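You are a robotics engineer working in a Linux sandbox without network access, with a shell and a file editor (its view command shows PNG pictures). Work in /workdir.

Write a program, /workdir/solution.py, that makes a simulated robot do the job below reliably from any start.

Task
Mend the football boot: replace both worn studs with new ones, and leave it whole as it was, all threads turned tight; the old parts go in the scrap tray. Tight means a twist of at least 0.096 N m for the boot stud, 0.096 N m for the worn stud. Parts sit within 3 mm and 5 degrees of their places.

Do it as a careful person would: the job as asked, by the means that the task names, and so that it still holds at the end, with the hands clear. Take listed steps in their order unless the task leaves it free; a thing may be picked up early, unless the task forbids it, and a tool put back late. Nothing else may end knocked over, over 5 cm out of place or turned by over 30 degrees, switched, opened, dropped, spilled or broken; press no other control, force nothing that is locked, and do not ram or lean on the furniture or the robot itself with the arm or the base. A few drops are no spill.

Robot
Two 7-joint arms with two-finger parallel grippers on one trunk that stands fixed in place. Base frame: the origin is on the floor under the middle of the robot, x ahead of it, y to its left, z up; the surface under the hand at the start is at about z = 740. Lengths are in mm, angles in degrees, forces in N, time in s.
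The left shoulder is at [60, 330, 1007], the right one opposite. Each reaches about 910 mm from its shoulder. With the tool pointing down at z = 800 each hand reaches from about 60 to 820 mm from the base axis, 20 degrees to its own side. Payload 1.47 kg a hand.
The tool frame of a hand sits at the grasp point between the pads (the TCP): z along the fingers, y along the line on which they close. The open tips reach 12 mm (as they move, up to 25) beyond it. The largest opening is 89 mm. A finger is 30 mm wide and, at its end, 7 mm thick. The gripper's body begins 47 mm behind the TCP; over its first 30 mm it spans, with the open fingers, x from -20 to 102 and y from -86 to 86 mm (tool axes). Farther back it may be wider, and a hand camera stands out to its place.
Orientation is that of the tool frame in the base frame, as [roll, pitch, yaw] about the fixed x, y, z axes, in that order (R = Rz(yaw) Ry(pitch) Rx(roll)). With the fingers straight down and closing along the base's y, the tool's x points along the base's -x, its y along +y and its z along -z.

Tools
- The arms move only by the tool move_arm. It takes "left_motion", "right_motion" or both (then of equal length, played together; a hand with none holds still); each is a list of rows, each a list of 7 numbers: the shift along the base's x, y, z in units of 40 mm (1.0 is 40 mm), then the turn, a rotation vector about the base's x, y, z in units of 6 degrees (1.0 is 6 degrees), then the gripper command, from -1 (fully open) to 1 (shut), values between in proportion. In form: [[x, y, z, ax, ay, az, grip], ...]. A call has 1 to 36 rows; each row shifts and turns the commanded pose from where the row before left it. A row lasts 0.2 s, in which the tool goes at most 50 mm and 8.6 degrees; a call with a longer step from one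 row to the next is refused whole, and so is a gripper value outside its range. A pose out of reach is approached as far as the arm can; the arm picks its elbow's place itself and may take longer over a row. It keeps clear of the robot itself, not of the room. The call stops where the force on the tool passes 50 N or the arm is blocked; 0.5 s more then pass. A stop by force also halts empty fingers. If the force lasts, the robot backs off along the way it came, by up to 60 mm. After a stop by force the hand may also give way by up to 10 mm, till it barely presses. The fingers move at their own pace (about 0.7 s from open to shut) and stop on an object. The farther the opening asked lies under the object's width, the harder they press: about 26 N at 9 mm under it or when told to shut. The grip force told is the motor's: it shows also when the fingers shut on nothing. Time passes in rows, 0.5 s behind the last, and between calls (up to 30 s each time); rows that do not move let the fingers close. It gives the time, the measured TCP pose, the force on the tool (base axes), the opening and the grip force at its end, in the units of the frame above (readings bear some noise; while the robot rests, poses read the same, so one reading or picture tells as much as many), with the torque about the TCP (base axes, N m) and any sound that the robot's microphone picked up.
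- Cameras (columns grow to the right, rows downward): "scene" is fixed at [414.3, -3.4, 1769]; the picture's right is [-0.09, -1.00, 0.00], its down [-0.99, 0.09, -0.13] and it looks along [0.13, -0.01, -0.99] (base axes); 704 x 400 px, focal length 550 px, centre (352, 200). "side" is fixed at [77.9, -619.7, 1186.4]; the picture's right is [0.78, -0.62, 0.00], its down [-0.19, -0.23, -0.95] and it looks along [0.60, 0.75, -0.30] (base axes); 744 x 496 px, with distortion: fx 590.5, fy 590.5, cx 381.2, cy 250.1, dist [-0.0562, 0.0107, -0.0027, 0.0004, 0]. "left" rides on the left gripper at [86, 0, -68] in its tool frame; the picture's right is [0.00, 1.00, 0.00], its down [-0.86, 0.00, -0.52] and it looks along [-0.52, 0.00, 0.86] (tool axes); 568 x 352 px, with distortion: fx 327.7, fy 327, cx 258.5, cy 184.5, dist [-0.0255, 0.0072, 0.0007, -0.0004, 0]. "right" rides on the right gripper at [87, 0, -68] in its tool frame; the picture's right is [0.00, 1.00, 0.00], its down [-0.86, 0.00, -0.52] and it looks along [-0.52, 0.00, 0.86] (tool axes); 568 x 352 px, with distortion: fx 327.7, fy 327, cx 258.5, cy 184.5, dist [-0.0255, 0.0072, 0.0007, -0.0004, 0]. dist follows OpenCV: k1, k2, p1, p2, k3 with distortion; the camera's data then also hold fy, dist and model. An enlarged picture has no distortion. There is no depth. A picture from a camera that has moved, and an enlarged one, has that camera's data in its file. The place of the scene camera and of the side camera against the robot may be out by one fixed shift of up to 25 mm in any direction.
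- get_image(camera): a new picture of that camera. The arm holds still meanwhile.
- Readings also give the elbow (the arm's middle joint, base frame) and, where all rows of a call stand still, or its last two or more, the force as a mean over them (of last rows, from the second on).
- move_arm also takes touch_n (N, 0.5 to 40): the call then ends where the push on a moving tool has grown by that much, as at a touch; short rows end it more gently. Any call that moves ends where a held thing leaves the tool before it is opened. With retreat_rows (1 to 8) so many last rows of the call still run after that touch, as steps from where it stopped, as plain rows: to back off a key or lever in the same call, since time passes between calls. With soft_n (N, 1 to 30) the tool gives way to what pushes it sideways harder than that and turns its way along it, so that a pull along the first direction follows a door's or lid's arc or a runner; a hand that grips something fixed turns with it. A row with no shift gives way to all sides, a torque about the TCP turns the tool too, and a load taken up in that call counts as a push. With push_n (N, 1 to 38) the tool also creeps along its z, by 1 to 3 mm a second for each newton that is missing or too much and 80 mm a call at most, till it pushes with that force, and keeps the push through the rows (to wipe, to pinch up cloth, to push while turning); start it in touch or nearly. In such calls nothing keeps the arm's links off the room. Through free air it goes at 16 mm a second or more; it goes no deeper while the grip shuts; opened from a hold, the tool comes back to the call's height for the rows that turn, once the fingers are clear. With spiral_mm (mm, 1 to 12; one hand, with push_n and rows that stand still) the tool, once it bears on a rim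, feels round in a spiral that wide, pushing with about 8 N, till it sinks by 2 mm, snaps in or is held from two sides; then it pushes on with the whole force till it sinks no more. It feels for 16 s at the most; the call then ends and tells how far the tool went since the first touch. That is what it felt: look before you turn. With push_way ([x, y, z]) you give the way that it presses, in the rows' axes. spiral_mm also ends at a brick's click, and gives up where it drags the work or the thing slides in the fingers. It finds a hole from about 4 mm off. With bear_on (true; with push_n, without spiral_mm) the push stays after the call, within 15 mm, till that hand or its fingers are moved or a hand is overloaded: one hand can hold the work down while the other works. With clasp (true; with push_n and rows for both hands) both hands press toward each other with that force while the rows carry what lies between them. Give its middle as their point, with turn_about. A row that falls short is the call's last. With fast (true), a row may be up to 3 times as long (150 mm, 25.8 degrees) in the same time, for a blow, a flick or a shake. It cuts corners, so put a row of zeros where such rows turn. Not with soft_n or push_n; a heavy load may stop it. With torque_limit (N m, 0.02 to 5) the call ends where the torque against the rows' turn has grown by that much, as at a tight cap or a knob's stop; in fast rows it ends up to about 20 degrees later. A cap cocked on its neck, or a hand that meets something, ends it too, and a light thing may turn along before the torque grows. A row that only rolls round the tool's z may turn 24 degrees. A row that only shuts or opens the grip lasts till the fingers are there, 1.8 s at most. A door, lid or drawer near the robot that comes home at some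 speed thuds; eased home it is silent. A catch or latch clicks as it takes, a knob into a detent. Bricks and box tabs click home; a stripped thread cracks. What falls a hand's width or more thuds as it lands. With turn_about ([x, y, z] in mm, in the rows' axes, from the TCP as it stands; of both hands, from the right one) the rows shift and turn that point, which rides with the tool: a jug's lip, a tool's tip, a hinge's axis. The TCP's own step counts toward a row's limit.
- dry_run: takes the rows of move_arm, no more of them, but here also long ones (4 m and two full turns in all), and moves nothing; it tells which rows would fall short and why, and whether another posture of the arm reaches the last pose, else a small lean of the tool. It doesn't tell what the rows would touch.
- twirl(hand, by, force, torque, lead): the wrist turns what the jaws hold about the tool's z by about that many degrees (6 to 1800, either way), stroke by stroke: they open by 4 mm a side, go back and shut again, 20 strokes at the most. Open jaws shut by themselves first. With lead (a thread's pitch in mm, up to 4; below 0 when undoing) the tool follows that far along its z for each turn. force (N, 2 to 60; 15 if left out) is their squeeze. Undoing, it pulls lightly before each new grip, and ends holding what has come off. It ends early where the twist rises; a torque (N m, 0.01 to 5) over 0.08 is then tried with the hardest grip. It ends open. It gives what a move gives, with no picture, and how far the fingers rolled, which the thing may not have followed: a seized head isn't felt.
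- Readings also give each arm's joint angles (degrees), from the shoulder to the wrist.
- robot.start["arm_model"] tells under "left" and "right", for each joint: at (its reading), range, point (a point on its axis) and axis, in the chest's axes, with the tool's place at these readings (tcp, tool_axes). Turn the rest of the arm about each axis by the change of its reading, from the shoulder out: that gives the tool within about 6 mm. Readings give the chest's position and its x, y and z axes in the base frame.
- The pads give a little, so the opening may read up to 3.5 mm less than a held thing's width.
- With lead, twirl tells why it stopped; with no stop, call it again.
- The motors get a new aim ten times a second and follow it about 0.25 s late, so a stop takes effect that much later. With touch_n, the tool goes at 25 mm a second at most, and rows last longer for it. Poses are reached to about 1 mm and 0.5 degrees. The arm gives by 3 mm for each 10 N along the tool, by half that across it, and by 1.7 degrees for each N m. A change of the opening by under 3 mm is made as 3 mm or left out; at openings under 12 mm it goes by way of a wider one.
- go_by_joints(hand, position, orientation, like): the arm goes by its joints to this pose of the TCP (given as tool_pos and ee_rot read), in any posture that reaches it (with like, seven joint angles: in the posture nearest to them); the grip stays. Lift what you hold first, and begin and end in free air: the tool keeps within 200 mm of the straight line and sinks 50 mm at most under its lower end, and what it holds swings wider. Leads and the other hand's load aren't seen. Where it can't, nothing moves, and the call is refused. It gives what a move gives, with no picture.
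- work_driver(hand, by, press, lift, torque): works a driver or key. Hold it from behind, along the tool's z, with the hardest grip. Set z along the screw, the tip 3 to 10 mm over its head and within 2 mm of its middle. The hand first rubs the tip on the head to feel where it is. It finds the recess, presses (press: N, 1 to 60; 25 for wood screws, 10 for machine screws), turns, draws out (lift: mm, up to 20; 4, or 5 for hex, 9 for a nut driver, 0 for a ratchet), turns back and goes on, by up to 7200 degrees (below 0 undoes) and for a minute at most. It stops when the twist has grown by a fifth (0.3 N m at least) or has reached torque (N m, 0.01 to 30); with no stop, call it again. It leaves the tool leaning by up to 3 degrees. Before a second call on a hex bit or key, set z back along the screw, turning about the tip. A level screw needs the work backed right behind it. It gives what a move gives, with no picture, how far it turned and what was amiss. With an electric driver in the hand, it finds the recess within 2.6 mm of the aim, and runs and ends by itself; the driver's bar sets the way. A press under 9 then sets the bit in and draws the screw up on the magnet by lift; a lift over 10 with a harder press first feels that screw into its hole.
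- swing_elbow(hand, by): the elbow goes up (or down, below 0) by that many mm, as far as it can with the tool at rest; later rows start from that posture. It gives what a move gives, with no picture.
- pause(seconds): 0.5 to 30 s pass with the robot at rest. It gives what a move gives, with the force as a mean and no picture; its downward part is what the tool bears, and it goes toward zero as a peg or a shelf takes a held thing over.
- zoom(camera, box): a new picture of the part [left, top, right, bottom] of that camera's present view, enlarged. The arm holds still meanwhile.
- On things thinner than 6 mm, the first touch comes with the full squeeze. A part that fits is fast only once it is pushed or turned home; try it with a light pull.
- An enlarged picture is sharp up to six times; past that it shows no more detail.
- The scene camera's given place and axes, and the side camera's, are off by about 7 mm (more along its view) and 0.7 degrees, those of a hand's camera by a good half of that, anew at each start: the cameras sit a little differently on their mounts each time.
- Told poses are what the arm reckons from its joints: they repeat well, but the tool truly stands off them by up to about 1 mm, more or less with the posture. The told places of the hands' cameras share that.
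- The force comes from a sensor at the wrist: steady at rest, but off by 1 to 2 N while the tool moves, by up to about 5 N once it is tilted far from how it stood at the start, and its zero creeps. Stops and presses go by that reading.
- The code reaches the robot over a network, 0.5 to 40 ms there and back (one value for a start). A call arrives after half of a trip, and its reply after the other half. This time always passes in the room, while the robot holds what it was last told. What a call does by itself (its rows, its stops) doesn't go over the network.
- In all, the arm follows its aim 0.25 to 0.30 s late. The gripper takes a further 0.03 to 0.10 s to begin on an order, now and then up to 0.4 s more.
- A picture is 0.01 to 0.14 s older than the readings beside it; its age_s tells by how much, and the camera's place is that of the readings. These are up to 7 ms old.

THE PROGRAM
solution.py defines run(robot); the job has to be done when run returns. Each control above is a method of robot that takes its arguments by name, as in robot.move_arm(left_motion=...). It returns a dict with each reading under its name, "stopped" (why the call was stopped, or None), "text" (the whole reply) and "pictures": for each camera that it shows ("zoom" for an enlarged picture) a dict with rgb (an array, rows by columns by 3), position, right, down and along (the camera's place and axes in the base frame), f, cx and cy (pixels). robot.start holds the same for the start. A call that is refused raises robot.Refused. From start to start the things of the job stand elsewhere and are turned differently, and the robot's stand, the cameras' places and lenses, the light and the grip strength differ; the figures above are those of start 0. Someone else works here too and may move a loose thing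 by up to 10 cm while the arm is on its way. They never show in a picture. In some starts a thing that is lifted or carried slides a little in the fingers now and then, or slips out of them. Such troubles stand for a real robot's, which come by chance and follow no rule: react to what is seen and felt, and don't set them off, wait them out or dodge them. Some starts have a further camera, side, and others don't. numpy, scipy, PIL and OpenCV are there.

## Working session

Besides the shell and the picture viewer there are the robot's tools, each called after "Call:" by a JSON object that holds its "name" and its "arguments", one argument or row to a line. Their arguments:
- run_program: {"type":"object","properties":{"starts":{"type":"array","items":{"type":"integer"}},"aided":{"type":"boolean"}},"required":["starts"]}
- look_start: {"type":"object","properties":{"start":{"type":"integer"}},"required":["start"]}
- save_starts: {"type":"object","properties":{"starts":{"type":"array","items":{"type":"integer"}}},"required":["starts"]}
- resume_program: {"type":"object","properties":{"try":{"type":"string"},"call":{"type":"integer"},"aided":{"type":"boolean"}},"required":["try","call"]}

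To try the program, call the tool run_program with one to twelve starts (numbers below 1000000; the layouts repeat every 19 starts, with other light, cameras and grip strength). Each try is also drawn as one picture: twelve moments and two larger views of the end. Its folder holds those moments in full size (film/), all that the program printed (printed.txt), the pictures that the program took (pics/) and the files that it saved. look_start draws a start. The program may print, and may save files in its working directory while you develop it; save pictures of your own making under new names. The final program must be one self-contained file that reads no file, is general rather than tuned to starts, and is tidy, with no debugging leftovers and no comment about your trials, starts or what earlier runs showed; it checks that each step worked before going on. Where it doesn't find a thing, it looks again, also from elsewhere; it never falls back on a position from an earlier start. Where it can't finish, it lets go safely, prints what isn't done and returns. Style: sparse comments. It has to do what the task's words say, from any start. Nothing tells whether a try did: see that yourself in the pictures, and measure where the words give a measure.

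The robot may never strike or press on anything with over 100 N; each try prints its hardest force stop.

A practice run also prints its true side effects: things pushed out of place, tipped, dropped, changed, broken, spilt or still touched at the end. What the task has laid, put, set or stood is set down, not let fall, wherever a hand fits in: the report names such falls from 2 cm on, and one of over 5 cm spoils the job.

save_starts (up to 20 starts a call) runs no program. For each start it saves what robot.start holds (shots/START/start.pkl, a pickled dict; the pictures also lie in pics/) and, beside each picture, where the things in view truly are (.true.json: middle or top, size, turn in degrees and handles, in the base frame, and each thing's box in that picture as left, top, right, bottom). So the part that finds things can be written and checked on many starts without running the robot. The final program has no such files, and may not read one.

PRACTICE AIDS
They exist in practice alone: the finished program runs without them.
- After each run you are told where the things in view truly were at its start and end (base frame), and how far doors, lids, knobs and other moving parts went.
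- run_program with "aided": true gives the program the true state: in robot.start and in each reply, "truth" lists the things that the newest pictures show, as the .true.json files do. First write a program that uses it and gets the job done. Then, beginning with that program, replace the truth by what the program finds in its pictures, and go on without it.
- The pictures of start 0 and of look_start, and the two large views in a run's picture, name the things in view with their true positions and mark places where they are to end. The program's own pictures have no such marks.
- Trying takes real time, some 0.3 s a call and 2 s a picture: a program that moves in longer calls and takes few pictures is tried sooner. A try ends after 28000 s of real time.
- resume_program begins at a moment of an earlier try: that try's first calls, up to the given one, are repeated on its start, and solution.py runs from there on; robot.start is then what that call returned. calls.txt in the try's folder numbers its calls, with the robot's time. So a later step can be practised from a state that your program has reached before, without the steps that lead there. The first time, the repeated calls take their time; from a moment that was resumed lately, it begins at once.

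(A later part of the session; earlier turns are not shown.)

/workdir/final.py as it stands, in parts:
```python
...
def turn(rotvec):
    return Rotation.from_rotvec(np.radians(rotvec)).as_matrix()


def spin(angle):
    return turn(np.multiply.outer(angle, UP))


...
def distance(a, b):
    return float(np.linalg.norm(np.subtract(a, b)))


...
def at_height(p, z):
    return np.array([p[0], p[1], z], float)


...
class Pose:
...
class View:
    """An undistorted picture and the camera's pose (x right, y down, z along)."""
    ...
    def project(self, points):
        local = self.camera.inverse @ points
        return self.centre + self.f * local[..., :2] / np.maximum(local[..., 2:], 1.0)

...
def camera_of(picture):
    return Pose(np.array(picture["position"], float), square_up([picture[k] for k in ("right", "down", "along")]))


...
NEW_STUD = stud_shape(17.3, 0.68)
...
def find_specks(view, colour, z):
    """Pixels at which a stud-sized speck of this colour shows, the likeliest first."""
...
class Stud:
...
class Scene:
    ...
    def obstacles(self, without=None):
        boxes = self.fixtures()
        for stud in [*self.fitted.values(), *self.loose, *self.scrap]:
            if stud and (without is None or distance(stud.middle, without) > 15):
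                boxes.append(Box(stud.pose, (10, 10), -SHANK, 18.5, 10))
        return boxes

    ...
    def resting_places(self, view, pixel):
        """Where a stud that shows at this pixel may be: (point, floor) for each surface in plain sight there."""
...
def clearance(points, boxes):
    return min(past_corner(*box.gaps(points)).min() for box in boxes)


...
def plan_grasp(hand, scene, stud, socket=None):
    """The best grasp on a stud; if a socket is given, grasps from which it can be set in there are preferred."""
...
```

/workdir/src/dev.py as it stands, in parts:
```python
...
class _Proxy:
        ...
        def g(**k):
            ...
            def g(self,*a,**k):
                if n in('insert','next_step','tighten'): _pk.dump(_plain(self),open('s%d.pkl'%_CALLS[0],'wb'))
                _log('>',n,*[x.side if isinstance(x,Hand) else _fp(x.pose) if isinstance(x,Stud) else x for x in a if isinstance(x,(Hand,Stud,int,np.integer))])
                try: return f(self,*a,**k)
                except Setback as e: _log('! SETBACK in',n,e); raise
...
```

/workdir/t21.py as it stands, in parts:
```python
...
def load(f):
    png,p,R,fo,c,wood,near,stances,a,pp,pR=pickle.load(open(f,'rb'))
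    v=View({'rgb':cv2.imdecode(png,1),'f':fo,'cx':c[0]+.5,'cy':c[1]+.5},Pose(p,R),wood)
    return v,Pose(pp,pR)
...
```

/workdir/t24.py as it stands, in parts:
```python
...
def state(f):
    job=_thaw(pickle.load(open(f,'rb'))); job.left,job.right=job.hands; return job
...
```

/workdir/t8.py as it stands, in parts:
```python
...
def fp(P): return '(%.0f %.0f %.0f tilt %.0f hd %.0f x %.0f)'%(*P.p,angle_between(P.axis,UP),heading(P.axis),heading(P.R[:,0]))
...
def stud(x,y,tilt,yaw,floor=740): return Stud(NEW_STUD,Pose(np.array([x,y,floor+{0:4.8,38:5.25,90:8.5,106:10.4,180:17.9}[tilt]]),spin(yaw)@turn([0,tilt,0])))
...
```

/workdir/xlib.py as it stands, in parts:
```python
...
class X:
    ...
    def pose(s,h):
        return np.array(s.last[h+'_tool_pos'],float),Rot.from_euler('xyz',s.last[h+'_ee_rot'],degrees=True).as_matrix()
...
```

Call:
{"name": "run_program", "arguments": {
  "starts": [92,102,103,104,105,106,107,108,109,110,111,112]
}}

```text
start 92: the program ran to its end; ended at 1090 s after 346 calls; force stops 0; side effects: none; picture: runs/030_start92/film.png
truly, at the start (base frame, mm): boot stud middle [620.0, -197.0, 749.0], turned -10.0 degrees; boot stud middle [629.0, 98.0, 899.0], turned -90.0 degrees; boot stud middle [577.0, -27.0, 899.0], turned -90.0 degrees; boot stud middle [656.0, -259.0, 764.0], turned 88.0 degrees; boot stud middle [584.0, -83.0, 899.0], turned -90.0 degrees; boot stud middle [640.0, -83.0, 899.0], turned -90.0 degrees; worn stud middle [586.0, 98.0, 896.0], turned -90.0 degrees; worn stud middle [639.0, -27.0, 896.0], turned -90.0 degrees; scrap tray top [608.0, 211.0, 744.0], turned -85.0 degrees
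truly, at the end (base frame, mm): boot stud middle [586.0, 98.0, 899.0], turned 1.0 degrees; boot stud middle [629.0, 98.0, 899.0], turned -90.0 degrees; boot stud middle [577.0, -27.0, 899.0], turned -90.0 degrees; boot stud middle [639.0, -27.0, 899.0], turned 179.0 degrees; boot stud middle [584.0, -83.0, 899.0], turned -90.0 degrees; boot stud middle [640.0, -83.0, 899.0], turned -90.0 degrees; worn stud middle [585.0, 208.0, 753.0], turned 158.0 degrees; worn stud middle [633.0, 211.0, 753.0], turned -150.0 degrees; scrap tray top [609.0, 210.0, 744.0], turned -85.0 degrees; stud block middle [626.0, -258.0, 749.0], turned -92.0 degrees; scrap tray middle [609.0, 210.0, 752.0], turned -85.0 degrees; football boot middle [608.0, 1.0, 816.0], turned -90.0 degrees
Both studs are replaced and tight; the worn ones lie in the tray.

start 102: the program ran to its end; ended at 1039 s after 300 calls; force stops 0; side effects: none; picture: runs/030_start102/film.png
truly, at the start (base frame, mm): boot stud middle [540.0, -193.0, 749.0], turned 90.0 degrees; boot stud middle [679.0, 148.0, 899.0], turned -90.0 degrees; boot stud middle [627.0, 23.0, 899.0], turned -90.0 degrees; boot stud middle [682.0, -201.0, 764.0], turned 84.0 degrees; boot stud middle [634.0, -33.0, 899.0], turned -90.0 degrees; boot stud middle [690.0, -33.0, 899.0], turned -90.0 degrees; worn stud middle [636.0, 148.0, 896.0], turned -90.0 degrees; worn stud middle [689.0, 23.0, 896.0], turned -90.0 degrees; scrap tray top [695.0, 310.0, 744.0], turned -116.0 degrees; football boot middle [658.0, 51.0, 816.0], turned -90.0 degrees; stud block middle [652.0, -197.0, 749.0], turned -96.0 degrees
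truly, at the end (base frame, mm): boot stud middle [636.0, 148.0, 899.0], turned 136.0 degrees; boot stud middle [679.0, 148.0, 899.0], turned -90.0 degrees; boot stud middle [627.0, 23.0, 899.0], turned -90.0 degrees; boot stud middle [689.0, 23.0, 899.0], turned -61.0 degrees; boot stud middle [634.0, -33.0, 899.0], turned -90.0 degrees; boot stud middle [690.0, -33.0, 899.0], turned -90.0 degrees; worn stud middle [716.0, 300.0, 753.0], turned -151.0 degrees; worn stud middle [675.0, 318.0, 753.0], turned 39.0 degrees; scrap tray top [695.0, 310.0, 744.0], turned -116.0 degrees; stud block middle [652.0, -197.0, 749.0], turned -96.0 degrees; football boot middle [658.0, 51.0, 816.0], turned -90.0 degrees; scrap tray middle [695.0, 310.0, 752.0], turned -116.0 degrees
Both studs are replaced and tight; the worn ones lie in the tray.

start 103: the program ran to its end; ended at 1094 s after 312 calls; force stops 0; side effects: none; picture: runs/030_start103/film.png
truly, at the start (base frame, mm): boot stud middle [600.0, -144.0, 751.0], turned 2.0 degrees; boot stud middle [629.0, 148.0, 899.0], turned -90.0 degrees; boot stud middle [577.0, 23.0, 899.0], turned -90.0 degrees; boot stud middle [519.0, -166.0, 749.0], turned -114.0 degrees; boot stud middle [584.0, -33.0, 899.0], turned -90.0 degrees; boot stud middle [640.0, -33.0, 899.0], turned -90.0 degrees; worn stud middle [586.0, 148.0, 896.0], turned -90.0 degrees; worn stud middle [639.0, 23.0, 896.0], turned -90.0 degrees; scrap tray top [584.0, 292.0, 744.0], turned -84.0 degrees; football boot middle [608.0, 51.0, 816.0], turned -90.0 degrees
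truly, at the end (base frame, mm): boot stud middle [639.0, 23.0, 899.0], turned 121.0 degrees; boot stud middle [629.0, 148.0, 899.0], turned -90.0 degrees; boot stud middle [577.0, 23.0, 899.0], turned -90.0 degrees; boot stud middle [586.0, 148.0, 899.0], turned -110.0 degrees; boot stud middle [584.0, -33.0, 899.0], turned -90.0 degrees; boot stud middle [640.0, -33.0, 899.0], turned -90.0 degrees; worn stud middle [561.0, 288.0, 753.0], turned 120.0 degrees; worn stud middle [605.0, 294.0, 753.0], turned -100.0 degrees; scrap tray top [584.0, 292.0, 744.0], turned -84.0 degrees; scrap tray middle [584.0, 292.0, 752.0], turned -84.0 degrees; stud block middle [609.0, -184.0, 749.0], turned -89.0 degrees; football boot middle [608.0, 51.0, 816.0], turned -90.0 degrees
Both studs are replaced and tight; the worn ones lie in the tray.

start 104: the program ran to its end; ended at 1155 s after 385 calls; force stops 0; side effects: none; picture: runs/030_start104/film.png
truly, at the start (base frame, mm): boot stud middle [612.0, -284.0, 749.0], turned 2.0 degrees; boot stud middle [629.0, 98.0, 899.0], turned -90.0 degrees; boot stud middle [577.0, -27.0, 899.0], turned -90.0 degrees; boot stud middle [492.0, -190.0, 748.0], turned 125.0 degrees; boot stud middle [584.0, -83.0, 899.0], turned -90.0 degrees; boot stud middle [640.0, -83.0, 899.0], turned -90.0 degrees; worn stud middle [586.0, 98.0, 896.0], turned -90.0 degrees; worn stud middle [639.0, -27.0, 896.0], turned -90.0 degrees; scrap tray top [605.0, 245.0, 744.0], turned -108.0 degrees; football boot middle [608.0, 1.0, 816.0], turned -90.0 degrees; scrap tray middle [605.0, 245.0, 752.0], turned -108.0 degrees; stud block middle [609.0, -228.0, 749.0], turned -88.0 degrees
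truly, at the end (base frame, mm): boot stud middle [639.0, -27.0, 899.0], turned 118.0 degrees; boot stud middle [629.0, 98.0, 899.0], turned -90.0 degrees; boot stud middle [577.0, -27.0, 899.0], turned -90.0 degrees; boot stud middle [586.0, 98.0, 899.0], turned -102.0 degrees; boot stud middle [584.0, -83.0, 899.0], turned -90.0 degrees; boot stud middle [640.0, -83.0, 899.0], turned -90.0 degrees; worn stud middle [626.0, 235.0, 753.0], turned -142.0 degrees; worn stud middle [584.0, 251.0, 753.0], turned 49.0 degrees; scrap tray top [606.0, 245.0, 744.0], turned -108.0 degrees; scrap tray middle [606.0, 245.0, 752.0], turned -108.0 degrees; stud block middle [609.0, -228.0, 749.0], turned -88.0 degrees; football boot middle [608.0, 1.0, 816.0], turned -90.0 degrees
Both studs are replaced and tight; the worn ones lie in the tray.

start 105: the program ran to its end; ended at 1152 s after 389 calls; force stops 0; side effects: none; picture: runs/030_start105/film.png
truly, at the start (base frame, mm): boot stud middle [499.0, -252.0, 749.0], turned -90.0 degrees; boot stud middle [629.0, 98.0, 899.0], turned -90.0 degrees; boot stud middle [577.0, -27.0, 899.0], turned -90.0 degrees; boot stud middle [638.0, -237.0, 764.0], turned 100.0 degrees; boot stud middle [584.0, -83.0, 899.0], turned -90.0 degrees; boot stud middle [640.0, -83.0, 899.0], turned -90.0 degrees; worn stud middle [586.0, 98.0, 896.0], turned -90.0 degrees; worn stud middle [639.0, -27.0, 896.0], turned -90.0 degrees; scrap tray top [607.0, 263.0, 744.0], turned -95.0 degrees; football boot middle [608.0, 1.0, 816.0], turned -90.0 degrees
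truly, at the end (base frame, mm): boot stud middle [586.0, 98.0, 899.0], turned 90.0 degrees; boot stud middle [629.0, 98.0, 899.0], turned -90.0 degrees; boot stud middle [577.0, -27.0, 899.0], turned -90.0 degrees; boot stud middle [639.0, -27.0, 899.0], turned -166.0 degrees; boot stud middle [584.0, -83.0, 899.0], turned -90.0 degrees; boot stud middle [640.0, -83.0, 899.0], turned -90.0 degrees; worn stud middle [587.0, 264.0, 753.0], turned 59.0 degrees; worn stud middle [633.0, 261.0, 753.0], turned -151.0 degrees; scrap tray top [609.0, 263.0, 744.0], turned -95.0 degrees; stud block middle [609.0, -242.0, 749.0], turned -80.0 degrees; scrap tray middle [609.0, 263.0, 752.0], turned -95.0 degrees; football boot middle [608.0, 1.0, 816.0], turned -90.0 degrees
Setback: a stud slipped from the right hand
Both studs are replaced and tight; the worn ones lie in the tray.

start 106: the program ran to its end; ended at 1211 s after 400 calls; force stops 0; side effects: none; picture: runs/030_start106/film.png
truly, at the start (base frame, mm): boot stud middle [726.0, -226.0, 749.0], turned 41.0 degrees; boot stud middle [679.0, 48.0, 899.0], turned -90.0 degrees; boot stud middle [627.0, -77.0, 899.0], turned -90.0 degrees; boot stud middle [685.0, -277.0, 764.0], turned 80.0 degrees; boot stud middle [634.0, -133.0, 899.0], turned -90.0 degrees; boot stud middle [690.0, -133.0, 899.0], turned -90.0 degrees; worn stud middle [636.0, 48.0, 896.0], turned -90.0 degrees; worn stud middle [689.0, -77.0, 896.0], turned -90.0 degrees; scrap tray top [688.0, 190.0, 744.0], turned -84.0 degrees; football boot middle [658.0, -49.0, 816.0], turned -90.0 degrees; stud block middle [656.0, -272.0, 749.0], turned -100.0 degrees
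truly, at the end (base frame, mm): boot stud middle [636.0, 48.0, 899.0], turned -116.0 degrees; boot stud middle [679.0, 48.0, 899.0], turned -90.0 degrees; boot stud middle [627.0, -77.0, 899.0], turned -90.0 degrees; boot stud middle [689.0, -77.0, 899.0], turned -178.0 degrees; boot stud middle [634.0, -133.0, 899.0], turned -90.0 degrees; boot stud middle [690.0, -133.0, 899.0], turned -90.0 degrees; worn stud middle [667.0, 187.0, 753.0], turned 60.0 degrees; worn stud middle [712.0, 193.0, 753.0], turned -50.0 degrees; scrap tray top [690.0, 190.0, 744.0], turned -84.0 degrees; stud block middle [656.0, -272.0, 749.0], turned -100.0 degrees; scrap tray middle [690.0, 190.0, 752.0], turned -84.0 degrees; football boot middle [658.0, -49.0, 816.0], turned -90.0 degrees
Both studs are replaced and tight; the worn ones lie in the tray.

start 107: the program ran to its end; ended at 1101 s after 346 calls; force stops 0; side effects: none; picture: runs/030_start107/film.png
truly, at the start (base frame, mm): boot stud middle [576.0, -290.0, 764.0], turned 89.0 degrees; boot stud middle [629.0, 48.0, 899.0], turned -90.0 degrees; boot stud middle [577.0, -77.0, 899.0], turned -90.0 degrees; boot stud middle [525.0, -307.0, 748.0], turned -87.0 degrees; boot stud middle [584.0, -133.0, 899.0], turned -90.0 degrees; boot stud middle [640.0, -133.0, 899.0], turned -90.0 degrees; worn stud middle [586.0, 48.0, 896.0], turned -90.0 degrees; worn stud middle [639.0, -77.0, 896.0], turned -90.0 degrees; scrap tray top [657.0, 222.0, 744.0], turned -80.0 degrees; football boot middle [608.0, -49.0, 816.0], turned -90.0 degrees
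truly, at the end (base frame, mm): boot stud middle [639.0, -76.0, 899.0], turned -165.0 degrees; boot stud middle [628.0, 48.0, 899.0], turned -90.0 degrees; boot stud middle [577.0, -77.0, 899.0], turned -90.0 degrees; boot stud middle [586.0, 48.0, 899.0], turned 89.0 degrees; boot stud middle [584.0, -133.0, 899.0], turned -90.0 degrees; boot stud middle [640.0, -132.0, 899.0], turned -90.0 degrees; worn stud middle [635.0, 217.0, 753.0], turned -109.0 degrees; worn stud middle [681.0, 223.0, 753.0], turned -118.0 degrees; scrap tray top [658.0, 222.0, 744.0], turned -80.0 degrees; stud block middle [606.0, -291.0, 749.0], turned -91.0 degrees; scrap tray middle [658.0, 222.0, 752.0], turned -80.0 degrees; football boot middle [608.0, -49.0, 816.0], turned -90.0 degrees
Both studs are replaced and tight; the worn ones lie in the tray.

start 108: the program ran to its end; ended at 1137 s after 373 calls; force stops 0; side effects: none; picture: runs/030_start108/film.png
truly, at the start (base frame, mm): boot stud middle [537.0, -332.0, 749.0], turned -18.0 degrees; boot stud middle [629.0, 48.0, 899.0], turned -90.0 degrees; boot stud middle [577.0, -77.0, 899.0], turned -90.0 degrees; boot stud middle [603.0, -340.0, 749.0], turned -19.0 degrees; boot stud middle [584.0, -133.0, 899.0], turned -90.0 degrees; boot stud middle [640.0, -133.0, 899.0], turned -90.0 degrees; worn stud middle [586.0, 48.0, 896.0], turned -90.0 degrees; worn stud middle [639.0, -77.0, 896.0], turned -90.0 degrees; scrap tray top [597.0, 230.0, 744.0], turned -74.0 degrees; football boot middle [608.0, -49.0, 816.0], turned -90.0 degrees
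truly, at the end (base frame, mm): boot stud middle [639.0, -77.0, 899.0], turned 180.0 degrees; boot stud middle [629.0, 48.0, 899.0], turned -90.0 degrees; boot stud middle [577.0, -77.0, 899.0], turned -90.0 degrees; boot stud middle [586.0, 48.0, 899.0], turned -121.0 degrees; boot stud middle [584.0, -133.0, 899.0], turned -90.0 degrees; boot stud middle [640.0, -133.0, 899.0], turned -90.0 degrees; worn stud middle [577.0, 227.0, 753.0], turned 80.0 degrees; worn stud middle [623.0, 239.0, 753.0], turned -109.0 degrees; scrap tray top [598.0, 230.0, 744.0], turned -74.0 degrees; stud block middle [608.0, -280.0, 749.0], turned -90.0 degrees; scrap tray middle [598.0, 230.0, 752.0], turned -74.0 degrees; football boot middle [608.0, -49.0, 816.0], turned -90.0 degrees
Setback: the stud is no longer where it was
Both studs are replaced and tight; the worn ones lie in the tray.

start 109: the program ran to its end; ended at 1029 s after 301 calls; force stops 0; side effects: none; picture: runs/030_start109/film.png
truly, at the start (base frame, mm): boot stud middle [512.0, -216.0, 749.0], turned 82.0 degrees; boot stud middle [629.0, 148.0, 899.0], turned -90.0 degrees; boot stud middle [577.0, 23.0, 899.0], turned -90.0 degrees; boot stud middle [628.0, -178.0, 764.0], turned 94.0 degrees; boot stud middle [584.0, -33.0, 899.0], turned -90.0 degrees; boot stud middle [640.0, -33.0, 899.0], turned -90.0 degrees; worn stud middle [586.0, 148.0, 896.0], turned -90.0 degrees; worn stud middle [639.0, 23.0, 896.0], turned -90.0 degrees; scrap tray top [600.0, 339.0, 744.0], turned -82.0 degrees; football boot middle [608.0, 51.0, 816.0], turned -90.0 degrees; scrap tray middle [600.0, 339.0, 752.0], turned -82.0 degrees; stud block middle [598.0, -180.0, 749.0],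 turned -86.0 degrees
truly, at the end (base frame, mm): boot stud middle [586.0, 148.0, 899.0], turned 13.0 degrees; boot stud middle [629.0, 148.0, 899.0], turned -90.0 degrees; boot stud middle [577.0, 23.0, 899.0], turned -90.0 degrees; boot stud middle [639.0, 23.0, 899.0], turned -179.0 degrees; boot stud middle [584.0, -33.0, 899.0], turned -90.0 degrees; boot stud middle [640.0, -33.0, 899.0], turned -90.0 degrees; worn stud middle [624.0, 346.0, 753.0], turned 60.0 degrees; worn stud middle [578.0, 338.0, 753.0], turned 160.0 degrees; scrap tray top [601.0, 339.0, 744.0], turned -82.0 degrees; scrap tray middle [601.0, 339.0, 752.0], turned -82.0 degrees; stud block middle [598.0, -180.0, 749.0], turned -86.0 degrees; football boot middle [608.0, 51.0, 816.0], turned -90.0 degrees
Both studs are replaced and tight; the worn ones lie in the tray.

start 110: the program ran to its end; ended at 1088 s after 335 calls; force stops 0; side effects: none; picture: runs/030_start110/film.png
truly, at the start (base frame, mm): boot stud middle [539.0, -234.0, 748.0], turned 33.0 degrees; boot stud middle [630.0, 148.0, 899.0], turned -90.0 degrees; boot stud middle [577.0, 23.0, 899.0], turned -90.0 degrees; boot stud middle [676.0, -232.0, 748.0], turned -146.0 degrees; boot stud middle [584.0, -33.0, 899.0], turned -90.0 degrees; boot stud middle [640.0, -33.0, 899.0], turned -90.0 degrees; worn stud middle [587.0, 148.0, 896.0], turned -90.0 degrees; worn stud middle [639.0, 23.0, 896.0], turned -90.0 degrees; scrap tray top [594.0, 291.0, 744.0], turned -70.0 degrees; football boot middle [608.0, 51.0, 816.0], turned -90.0 degrees
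truly, at the end (base frame, mm): boot stud middle [586.0, 148.0, 899.0], turned -165.0 degrees; boot stud middle [629.0, 148.0, 899.0], turned -90.0 degrees; boot stud middle [577.0, 23.0, 899.0], turned -90.0 degrees; boot stud middle [639.0, 23.0, 899.0], turned 14.0 degrees; boot stud middle [584.0, -33.0, 899.0], turned -90.0 degrees; boot stud middle [640.0, -33.0, 899.0], turned -90.0 degrees; worn stud middle [572.0, 283.0, 753.0], turned -41.0 degrees; worn stud middle [617.0, 300.0, 753.0], turned -100.0 degrees; scrap tray top [595.0, 290.0, 744.0], turned -70.0 degrees; scrap tray middle [595.0, 290.0, 752.0], turned -70.0 degrees; stud block middle [608.0, -180.0, 749.0], turned -90.0 degrees; football boot middle [608.0, 51.0, 816.0], turned -90.0 degrees
Both studs are replaced and tight; the worn ones lie in the tray.

start 111: the program ran to its end; ended at 3322 s after 1623 calls; force stops 0; side effects: none; picture: runs/030_start111/film.png
truly, at the start (base frame, mm): boot stud middle [619.0, -197.0, 749.0], turned -10.0 degrees; boot stud middle [630.0, 98.0, 899.0], turned -90.0 degrees; boot stud middle [577.0, -27.0, 899.0], turned -90.0 degrees; boot stud middle [656.0, -259.0, 764.0], turned 88.0 degrees; boot stud middle [584.0, -83.0, 899.0], turned -90.0 degrees; boot stud middle [640.0, -83.0, 899.0], turned -90.0 degrees; worn stud middle [587.0, 98.0, 896.0], turned -90.0 degrees; worn stud middle [639.0, -27.0, 896.0], turned -90.0 degrees; scrap tray top [608.0, 210.0, 744.0], turned -85.0 degrees; football boot middle [608.0, 1.0, 816.0], turned -90.0 degrees; stud block middle [626.0, -258.0, 749.0], turned -92.0 degrees
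truly, at the end (base frame, mm): boot stud middle [706.0, -86.0, 748.0], turned -173.0 degrees; boot stud middle [629.0, 98.0, 899.0], turned -90.0 degrees; boot stud middle [577.0, -27.0, 899.0], turned -90.0 degrees; boot stud middle [639.0, -27.0, 899.0], turned -180.0 degrees; boot stud middle [584.0, -83.0, 899.0], turned -90.0 degrees; boot stud middle [640.0, -83.0, 899.0], turned -90.0 degrees; worn stud middle [632.0, 210.0, 753.0], turned -102.0 degrees; worn stud middle [586.0, 207.0, 753.0], turned 149.0 degrees; scrap tray top [609.0, 210.0, 744.0], turned -85.0 degrees; stud block middle [626.0, -258.0, 749.0], turned -92.0 degrees; scrap tray middle [609.0, 210.0, 752.0], turned -85.0 degrees; football boot middle [608.0, 1.0, 816.0], turned -90.0 degrees
Setback: the stud is no longer where it was
Setback: a stud slipped from the right hand
Setback: no new stud is to be found where a hand can grasp it
Setback: no new stud is to be found where a hand can grasp it
Setback: no new stud is to be found where a hand can grasp it
Setback: no new stud is to be found where a hand can grasp it
Setback: no new stud is to be found where a hand can grasp it
Setback: no new stud is to be found where a hand can grasp it
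Setback: no new stud is to be found where a hand can grasp it
Setback: no new stud is to be found where a hand can grasp it
Setback: no new stud is to be found where a hand can grasp it
Setback: no new stud is to be found where a hand can grasp it
Setback: no new stud is to be found where a hand can grasp it
Setback: no new stud is to be found where a hand can grasp it
Setback: no new stud is to be found where a hand can grasp it
Setback: no new stud is to be found where a hand can grasp it
Not done: 0 worn studs to scrap, 1 new studs to fit.

start 112: the program ran to its end; ended at 1150 s after 390 calls; force stops 0; side effects: none; picture: runs/030_start112/film.png
truly, at the start (base frame, mm): boot stud middle [575.0, -265.0, 764.0], turned 104.0 degrees; boot stud middle [630.0, 98.0, 899.0], turned -90.0 degrees; boot stud middle [577.0, -27.0, 899.0], turned -90.0 degrees; boot stud middle [569.0, -188.0, 748.0], turned -97.0 degrees; boot stud middle [584.0, -83.0, 899.0], turned -90.0 degrees; boot stud middle [640.0, -83.0, 899.0], turned -90.0 degrees; worn stud middle [587.0, 98.0, 896.0], turned -90.0 degrees; worn stud middle [639.0, -27.0, 896.0], turned -90.0 degrees; scrap tray top [649.0, 251.0, 744.0], turned -64.0 degrees
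truly, at the end (base frame, mm): boot stud middle [639.0, -27.0, 899.0], turned -165.0 degrees; boot stud middle [629.0, 98.0, 899.0], turned -90.0 degrees; boot stud middle [577.0, -27.0, 899.0], turned -90.0 degrees; boot stud middle [586.0, 98.0, 899.0], turned 74.0 degrees; boot stud middle [584.0, -83.0, 899.0], turned -90.0 degrees; boot stud middle [640.0, -83.0, 899.0], turned -90.0 degrees; worn stud middle [630.0, 240.0, 753.0], turned 99.0 degrees; worn stud middle [670.0, 260.0, 753.0], turned -110.0 degrees; scrap tray top [651.0, 251.0, 744.0], turned -64.0 degrees; stud block middle [604.0, -258.0, 749.0], turned -76.0 degrees; scrap tray middle [651.0, 251.0, 752.0], turned -64.0 degrees; football boot middle [608.0, 1.0, 816.0], turned -90.0 degrees
Setback: a stud slipped from the right hand
Both studs are replaced and tight; the worn ones lie in the tray.
```

```bash
cd /workdir; n=$(grep -n "slipped" runs/030_start111/log.txt | head -1 | cut -d: -f1) && sed -n "$((n-16)),$((n))p" runs/030_start111/log.txt | cut -c1-220; grep -E "search .*new \((69|70|71)[0-9]\.. -(7|8|9)" runs/030_start111/log.txt | head -8 | cut -c1-200; sed -n "$n,\$p" runs/030_start111/log.txt | grep -E "plan |= survey" | head -6 | cut -c1-200; ls runs/030_start111/film
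```

```text
[261 t847]     move_ r [679.2, -192.0, 802.7] e [-0.0, -0.0, 0.4] g 30.1 F [0.1, -0.3, 0.6] q [13, 42, 0, 84, 0, 54, 36]    
[262 t847]   search o075_new (686.3 -195.8 750.3|tilt 105.7 hd 156 x -23) m 0.72 near [682.7, -193.5, 749.0] 
[262 t847]   IDENT r known (686.3 -195.8 750.3|tilt 105.7 hd 156 x -23) views [0.65, 0.65, 0.72]
[262 t847]   plan right (681.0 -193.5 767.5|tilt 174.0 hd -24 x -24) gap 32 cost 10.6 fits False grip (3.9 -0.0 17.7|tilt 80.3 hd -180 x -1) 0.7s
[263 t850]     move_ r [679.1, -192.0, 802.6] e [-0.1, -0.0, 0.3] g 30.1 F [0.0, -0.3, 0.3] q [13, 42, 0, 84, 0, 54, 36]    
[264 t851]     move_ r [678.8, -192.9, 789.6] e [-0.1, -0.3, 0.2] g 30.1 F [0.2, 0.2, -0.5] q [15, 40, -2, 91, -3, 44, 39]    
[265 t852]     move_ r [681.4, -194.2, 767.9] e [0.4, -0.7, 0.4] g 30.1 F [-0.3, 0.2, -0.6] q [15, 43, -2, 90, -3, 42, 39]  {'touch_n': 6}  
[266 t853]     move_ r [681.3, -194.2, 767.7] e [0.3, -0.7, 0.2] g 19.6 F [0.0, 0.2, -0.4] q [15, 43, -2, 90, -3, 42, 39]    
[267 t855]     move_ r [681.8, -195.1, 777.7] e [0.5, -0.9, 0.0] g 19.6 F [-0.1, 0.2, -0.4] q [15, 42, -2, 90, -3, 43, 39]  {'touch_n': 9}  
[268 t856]     move_ r [679.7, -194.6, 802.7] e [0.2, -0.5, 0.1] g 19.6 F [0.0, 0.2, -0.5] q [15, 39, -2, 90, -3, 46, 39]    
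[269 t856]   grip o076_grip (3.5 -0.0 17.8|tilt 80.0 hd 180 x -1) -> (3.9 -0.0 17.7|tilt 80.2 hd -180 x -1) m 0.64 
[269 t856] > insert right 0
[269 t856] > put_on_table right
[269 t856] > set_down right
[270 t859]     move_ r [662.5, -187.2, 996.7] e [0.5, -0.4, 0.7] g 0.0 F [0.2, 0.3, -0.1] q [16, 25, -2, 80, -3, 71, 39]   stopped in row 9 (right hand): the held thing left the tool; the commanded pose is now the measur
[271 t861]     move_ r [662.5, -187.2, 996.5] e [0.0, 0.0, -0.2] g 30.1 F [0.0, 0.2, -0.3] q [16, 25, -2, 80, -3, 71, 39]    
[271 t861] ! SETBACK in set_down a stud slipped from the right hand
[281 t872] = survey boot 608 2 0 tray 609 210 5 block 629 -257 178 card 739 118 -4
[375 t1029] = survey boot 608 1 0 tray 610 210 5 block 628 -258 178 card 739 117 -4
[475 t1201] = survey boot 607 1 0 tray 609 211 5 block 628 -258 178 card 738 117 -4
[576 t1368] = survey boot 607 2 0 tray 609 210 5 block 628 -257 178 card 738 118 -4
[674 t1554] = survey boot 608 2 0 tray 610 210 5 block 628 -257 178 card 739 118 -4
[774 t1734] = survey boot 608 1 0 tray 610 212 5 block 628 -257 178 card 739 117 -4
00_0s.png
01_49s.png
02_241s.png
03_494s.png
04_812s.png
05_1086s.png
06_1557s.png
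07_1830s.png
08_2184s.png
09_2556s.png
10_2944s.png
11_3322s.png
```

View /workdir/runs/030_start111/film.png

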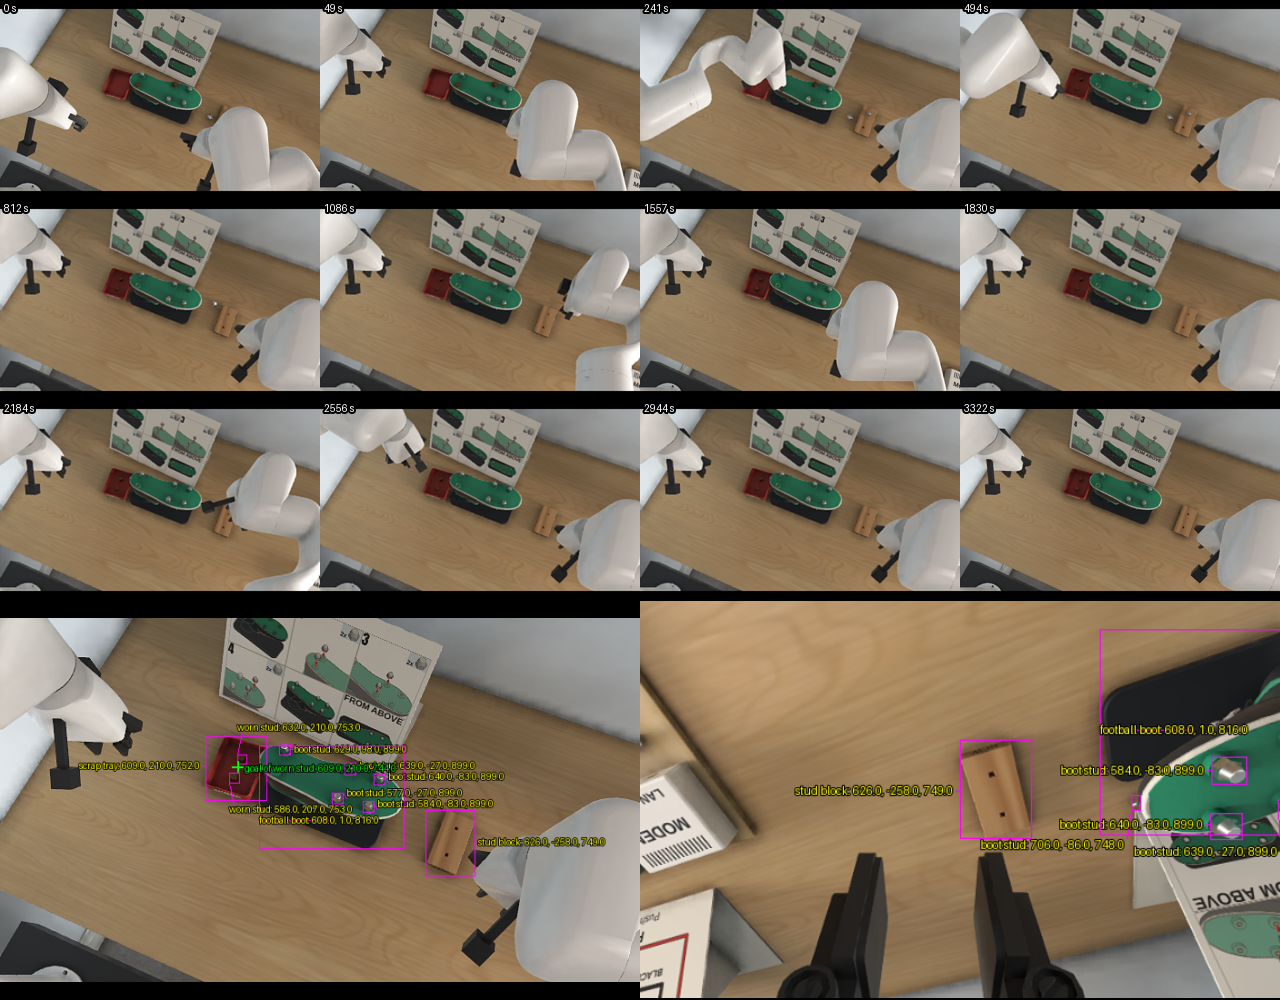

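```bash
cd /workdir && ls runs/030_start111/s*.pkl | head -20 | tr '\n' ' '; awk '/^\[28[5-9] |^\[29[0-9] |^\[3[0-6][0-9] /' runs/030_start111/log.txt | grep -E "go_by|search" | cut -c1-125 | grep -v "\[4[67][0-9].., -\?2[89]" | head -60; ls runs/030_start111/pics | wc -l;  ls runs/030_start111/pics | sed -n '200,204p'
```

```text
runs/030_start111/s1064.pkl runs/030_start111/s1160.pkl runs/030_start111/s1256.pkl runs/030_start111/s1352.pkl runs/030_start111/s144.pkl runs/030_start111/s1447.pkl runs/030_start111/s1542.pkl runs/030_start111/s166.pkl runs/030_start111/s196.pkl runs/030_start111/s224.pkl runs/030_start111/s251.pkl runs/030_start111/s269.pkl runs/030_start111/s285.pkl runs/030_start111/s380.pkl runs/030_start111/s47.pkl runs/030_start111/s480.pkl runs/030_start111/s580.pkl runs/030_start111/s680.pkl runs/030_start111/s777.pkl runs/030_start111/s870.pkl [285 t878]   search o079_new (579.4 96.1 892.3|tilt 4.7 hd -152 x 20) m 0.36 near [586.5, 99.0, 900.4] 
[285 t878]   search o080_socket (586.4 96.8 893.0|tilt 0.0 hd 106 x 0) m 0.87 near [586.5, 99.0, 892.4] 
[288 t883]     go_by r [449.9, -170.5, 1099.6] e [-0.1, -0.5, -0.4] g 30.1 F [0.0, 0.0, 0.0] q [22, -11, 0, 107, 0, 84, -158]
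[290 t883]   search o081_new (586.0 -82.2 891.4|tilt 1.4 hd -151 x -0) m 0.84 near [596.9, -76.6, 895.0] 
[291 t890]     go_by r [626.4, -185.0, 1015.7] e [-0.2, -0.6, -0.3] g 30.1 F [0.1, -0.3, -0.1] q [16, 22, -2, 80, 1, 78, 82] 
[292 t890]   search o082_new (585.2 -85.6 896.3|tilt 1.4 hd -77 x -0) m 0.84 near [588.2, -88.1, 901.4] 
[292 t890]   search o083_new (583.2 -81.0 891.4|tilt 1.2 hd -52 x 0) m 0.84 near [585.8, -81.9, 895.0] 
[295 t900]     go_by l [449.8, 170.7, 1100.4] e [-0.2, 0.7, 0.4] g 32.0 F [0.4, 0.4, 0.0] q [22, -11, 0, 107, 0, 84, -158] [0
[297 t900]   search o084_new (648.0 18.4 891.5|tilt 43.4 hd 159 x 168) m 0.32 near [641.6, 26.4, 895.0] 
[298 t900]   search o085_new (613.0 -105.6 891.4|tilt 37.5 hd -68 x -68) m 0.25 near [604.0, -115.0, 895.0] 
[299 t900]   search o086_new (653.4 2.6 890.9|tilt 37.7 hd -140 x -137) m 0.33 near [642.9, 8.2, 895.0] 
[300 t900]   search o087_new (586.5 -84.2 891.4|tilt 1.0 hd 150 x -0) m 0.88 near [598.8, -96.9, 895.0] 
[303 t914]     go_by r [503.5, -156.8, 1015.9] e [-0.5, 0.2, -0.1] g 30.1 F [0.0, -0.3, -0.2] q [9, 0, 13, 109, 0, 71, 160] [
[304 t914]   search o088_new (582.0 -84.5 896.4|tilt 2.1 hd -150 x -0) m 0.84 near [581.8, -88.2, 901.4] 
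[304 t914]   search o089_new (585.6 -81.2 891.6|tilt 1.6 hd -143 x 0) m 0.84 near [586.8, -83.8, 895.0] 
[305 t917]     go_by r [620.3, -270.9, 1000.2] e [0.3, -0.9, 0.2] g 30.1 F [0.1, -0.5, -0.1] q [5, 17, 1, 89, 0, 74, 96] [-1,
[307 t917]   search o090_new (218.3 -57.4 745.4|tilt 37.4 hd -178 x -180) m 0.23 near [210.0, -62.0, 749.0] 
[308 t917]   search o091_new (216.6 162.4 745.2|tilt 37.0 hd -178 x 180) m 0.20 near [208.0, 172.0, 749.0] 
[309 t917]   search o092_new (217.1 80.3 745.2|tilt 38.1 hd -179 x -178) m 0.27 near [210.0, 88.0, 749.0] 
[310 t917]   search o093_new (217.6 35.3 745.4|tilt 37.8 hd -179 x 180) m 0.28 near [210.0, 24.0, 749.0] 
[311 t917]   search o094_new (217.9 0.1 745.2|tilt 36.8 hd 180 x -179) m 0.23 near [210.0, -10.0, 749.0] 
[315 t937]     go_by l [620.1, 270.6, 1000.5] e [0.1, 0.6, 0.5] g 32.0 F [0.2, 0.1, 0.0] q [9, 17, -3, 89, 1, 73, 95] [3, 0, 
[317 t937]   search o095_new (402.6 -57.9 745.3|tilt 37.7 hd -16 x -17) m 0.03 near [406.0, -60.0, 749.0] 
[318 t937]   search o096_new (699.0 -109.7 748.3|tilt 88.9 hd 10 x -33) m 0.37 near [700.0, -98.0, 749.0] 
[319 t937]   search o097_new (439.6 -5.5 751.9|tilt 112.0 hd 9 x 131) m 0.06 near [458.0, 4.0, 749.0] 
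[320 t937]   search o098_new (557.0 117.4 756.3|tilt 37.4 hd 58 x 50) m 0.31 near [554.3, 118.6, 760.0] 
[321 t937]   search o099_new (438.8 -4.7 752.1|tilt 112.6 hd 1 x 125) m 0.07 near [446.0, -12.0, 749.0] 
[323 t952]     go_by r [580.0, -170.2, 1049.7] e [0.0, -0.2, -0.3] g 30.1 F [0.3, -0.4, 0.2] q [17, 13, 0, 87, 0, 80, 17] [0,
[325 t952]   search o100_new (501.2 134.2 752.2|tilt 116.1 hd -8 x 121) m 0.26 near [508.0, 142.0, 749.0] 
[325 t952]   search o101_new (561.3 10.1 898.8|tilt 118.3 hd -7 x 123) m 0.36 near [570.5, 17.8, 895.0] 
[326 t952]   search o102_new (645.4 -91.7 894.3|tilt 88.7 hd -93 x -143) m 0.32 near [653.6, -106.3, 895.0] 
[327 t952]   search o103_new (491.8 30.8 752.2|tilt 113.1 hd 1 x 124) m 0.28 near [498.0, 26.0, 749.0] 
[327 t952]   search o104_new (559.3 -65.2 897.9|tilt 110.1 hd 9 x 128) m 0.33 near [564.5, -52.1, 895.0] 
[328 t952]   search o105_new (660.6 -45.0 894.7|tilt 90.9 hd -171 x -34) m 0.27 near [654.8, -52.1, 895.0] 
[329 t952]   search o106_new (582.1 -109.1 896.2|tilt 101.9 hd 29 x -149) m 0.25 near [586.2, -119.5, 895.0] 
[330 t952]   search o107_new (597.7 -141.7 894.0|tilt 85.8 hd 56 x 43) m 0.24 near [593.4, -128.0, 895.0] 
[332 t966]     go_by l [580.2, 169.9, 1050.1] e [0.2, -0.1, 0.1] g 32.0 F [0.4, 0.1, 0.1] q [18, 13, -1, 87, 0, 80, 17] [1, 0
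[334 t966]   search o108_new (508.8 47.2 751.9|tilt 111.4 hd -4 x 118) m 0.32 near [516.0, 34.0, 749.0] 
[334 t966]   search o109_new (587.6 97.6 898.6|tilt 115.5 hd -106 x 23) m 0.30 near [576.1, 89.6, 895.0] 
[335 t966]   search o110_new (503.5 -44.2 751.9|tilt 110.4 hd -4 x 117) m 0.34 near [508.0, -50.0, 749.0] 
[335 t966]   search o111_new (566.0 47.6 897.7|tilt 110.2 hd -5 x 116) m 0.36 near [571.3, 39.2, 895.0] 
[336 t966]   search o112_new (653.0 65.6 891.5|tilt 38.1 hd -107 x -105) m 0.20 near [640.9, 63.2, 895.0] 
[337 t966]   search o113_new (633.0 129.6 895.9|tilt 103.9 hd 37 x -134) m 0.37 near [632.5, 126.8, 895.0] 
[338 t966]   search o114_new (639.7 30.4 896.3|tilt 104.4 hd 11 x -167) m 0.33 near [640.9, 41.6, 895.0] 
[339 t966]   search o115_new (497.5 -90.3 750.5|tilt 106.6 hd -8 x 176) m 0.25 near [504.0, -84.0, 749.0] 
[339 t966]   search o116_new (571.7 22.2 897.7|tilt 108.7 hd -8 x 110) m 0.27 near [568.9, 18.8, 895.0] 
[341 t978]     go_by r [560.4, -229.4, 1050.0] e [0.4, 0.6, 0.0] g 30.1 F [0.4, -0.3, 0.0] q [8, 6, 4, 96, -1, 78, -108] [-3,
[343 t978]   search o117_new (576.7 -126.7 894.9|tilt 92.7 hd -91 x 82) m 0.24 near [584.2, -129.2, 895.0] 
[344 t978]   search o118_new (641.5 -128.6 897.8|tilt 110.5 hd 148 x -92) m 0.33 near [632.3, -129.2, 895.0] 
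[346 t983]     go_by l [559.9, 229.3, 1050.1] e [-0.1, -0.7, 0.1] g 32.0 F [0.2, 0.5, -0.1] q [8, 6, 4, 96, -1, 78, -108] [-3
[348 t983]   search o119_new (592.6 125.2 896.2|tilt 106.1 hd 135 x -39) m 0.32 near [582.6, 129.6, 895.0] 
[349 t983]   search o120_new (636.8 121.8 898.2|tilt 112.2 hd -160 x -37) m 0.36 near [624.6, 129.6, 895.0] 
[351 t993]     go_by r [640.4, -119.6, 1050.3] e [0.4, 0.4, 0.3] g 30.1 F [0.5, -0.2, 0.0] q [22, 31, -3, 60, 2, 88, 139] [2,
[353 t993]   search o121_new (612.1 337.2 745.0|tilt 35.7 hd 91 x 93) m 0.22 near [610.0, 334.0, 749.0] 
[353 t993]   search o122_new (614.8 112.7 891.4|tilt 40.6 hd 73 x 85) m 0.25 near [605.1, 124.6, 895.0] 
[354 t993]   search o123_new (563.1 48.6 895.7|tilt 102.5 hd -6 x 167) m 0.28 near [570.2, 32.9, 895.0] 
[355 t993]   search o124_new (559.5 -72.2 893.9|tilt 87.5 hd 10 x 20) m 0.24 near [562.9, -56.3, 895.0] 
[356 t993]   search o125_new (588.1 94.0 896.7|tilt 112.6 hd 82 x -89) m 0.25 near [589.5, 117.3, 895.0] 
[357 t993]   search o126_new (554.8 454.0 748.5|tilt 89.6 hd -13 x -44) m 0.11 near [562.0, 444.0, 749.0] 
[358 t993]   search o127_new (593.1 426.0 747.9|tilt 89.6 hd 0 x 37) m 0.12 near [600.0, 446.0, 749.0] 
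1948
108_zoom.png
1091_zoom.json
1091_zoom.png
1095_zoom.json
1095_zoom.png
```

```bash
cd /workdir && cat > t34.py <<'E'
from t24 import *
d='runs/030_start111/'
job=state(d+'s285.pkl'); sc=job.scene; T=np.array([706,-86,748.])
st=Stud(NEW_STUD,Pose(np.array([706,-86,748.5]),spin(0)@turn([0,90,0])))
for yaw in range(0,360,45):
    st=stud(706,-86,90,yaw); st.pose.p-=at_height(st.pose.axis*6,0)
    print(yaw,[(lambda g:g and fp(g.tool))(plan_grasp(h,sc,st)) for h in job.hands[1:]],'%.1f'%clearance(st.middle,sc.obstacles()))
ims=[]
for n,h in ((306,1),(316,0),(324,1),(342,1),(352,1),(289,1)):
    j=json.load(open(d+'pics/%03d_zoom.json'%n)); j['rgb']=cv2.imread(d+'pics/%03d_zoom.png'%n)[...,::-1]
    v=View(j,camera_of(j),job.hands[h].wood); u=v.project(T); im=v.rgb.copy()
    sp=find_specks(v,silver,749); print(n,u.round(),[(i,p.round().tolist()) for i,p in enumerate(sp) if distance(p,u)<20],len(sp),sc.resting_places(v,u))
    cv2.circle(im,tuple(u.astype(int).tolist()),16,(255,0,255),1); ims.append(im)
cv2.imwrite('v/a.png',np.vstack([np.hstack(ims[:2]),np.hstack(ims[2:4]),np.hstack(ims[4:])])[...,::-1])
E
python t34.py
```

```text
0 [None] 8.5
45 [None] 8.5
90 [None] 8.5
135 [None] 8.5
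180 [None] 8.5
225 [None] 8.5
270 [None] 8.5
315 [None] 8.5
306 [607. 301.] [] 2 [(array([ 586.10663168, -115.80677481,  895.        ]), 886.0)]
316 [ 78. 135.] [] 8 [(array([ 586.16762178, -115.94054441,  895.        ]), 886.0)]
324 [611.  85.] [] 8 [(array([586.01640514,   3.57703281, 895.        ]), 886.0)]Traceback (most recent call last):
  File "/workdir/t34.py", line 10, in <module>
    j=json.load(open(d+'pics/%03d_zoom.json'%n)); j['rgb']=cv2.imread(d+'pics/%03d_zoom.png'%n)[...,::-1]
                ~~~~^^^^^^^^^^^^^^^^^^^^^^^^^^^
FileNotFoundError: [Errno 2] No such file or directory: 'runs/030_start111/pics/342_zoom.json'
```

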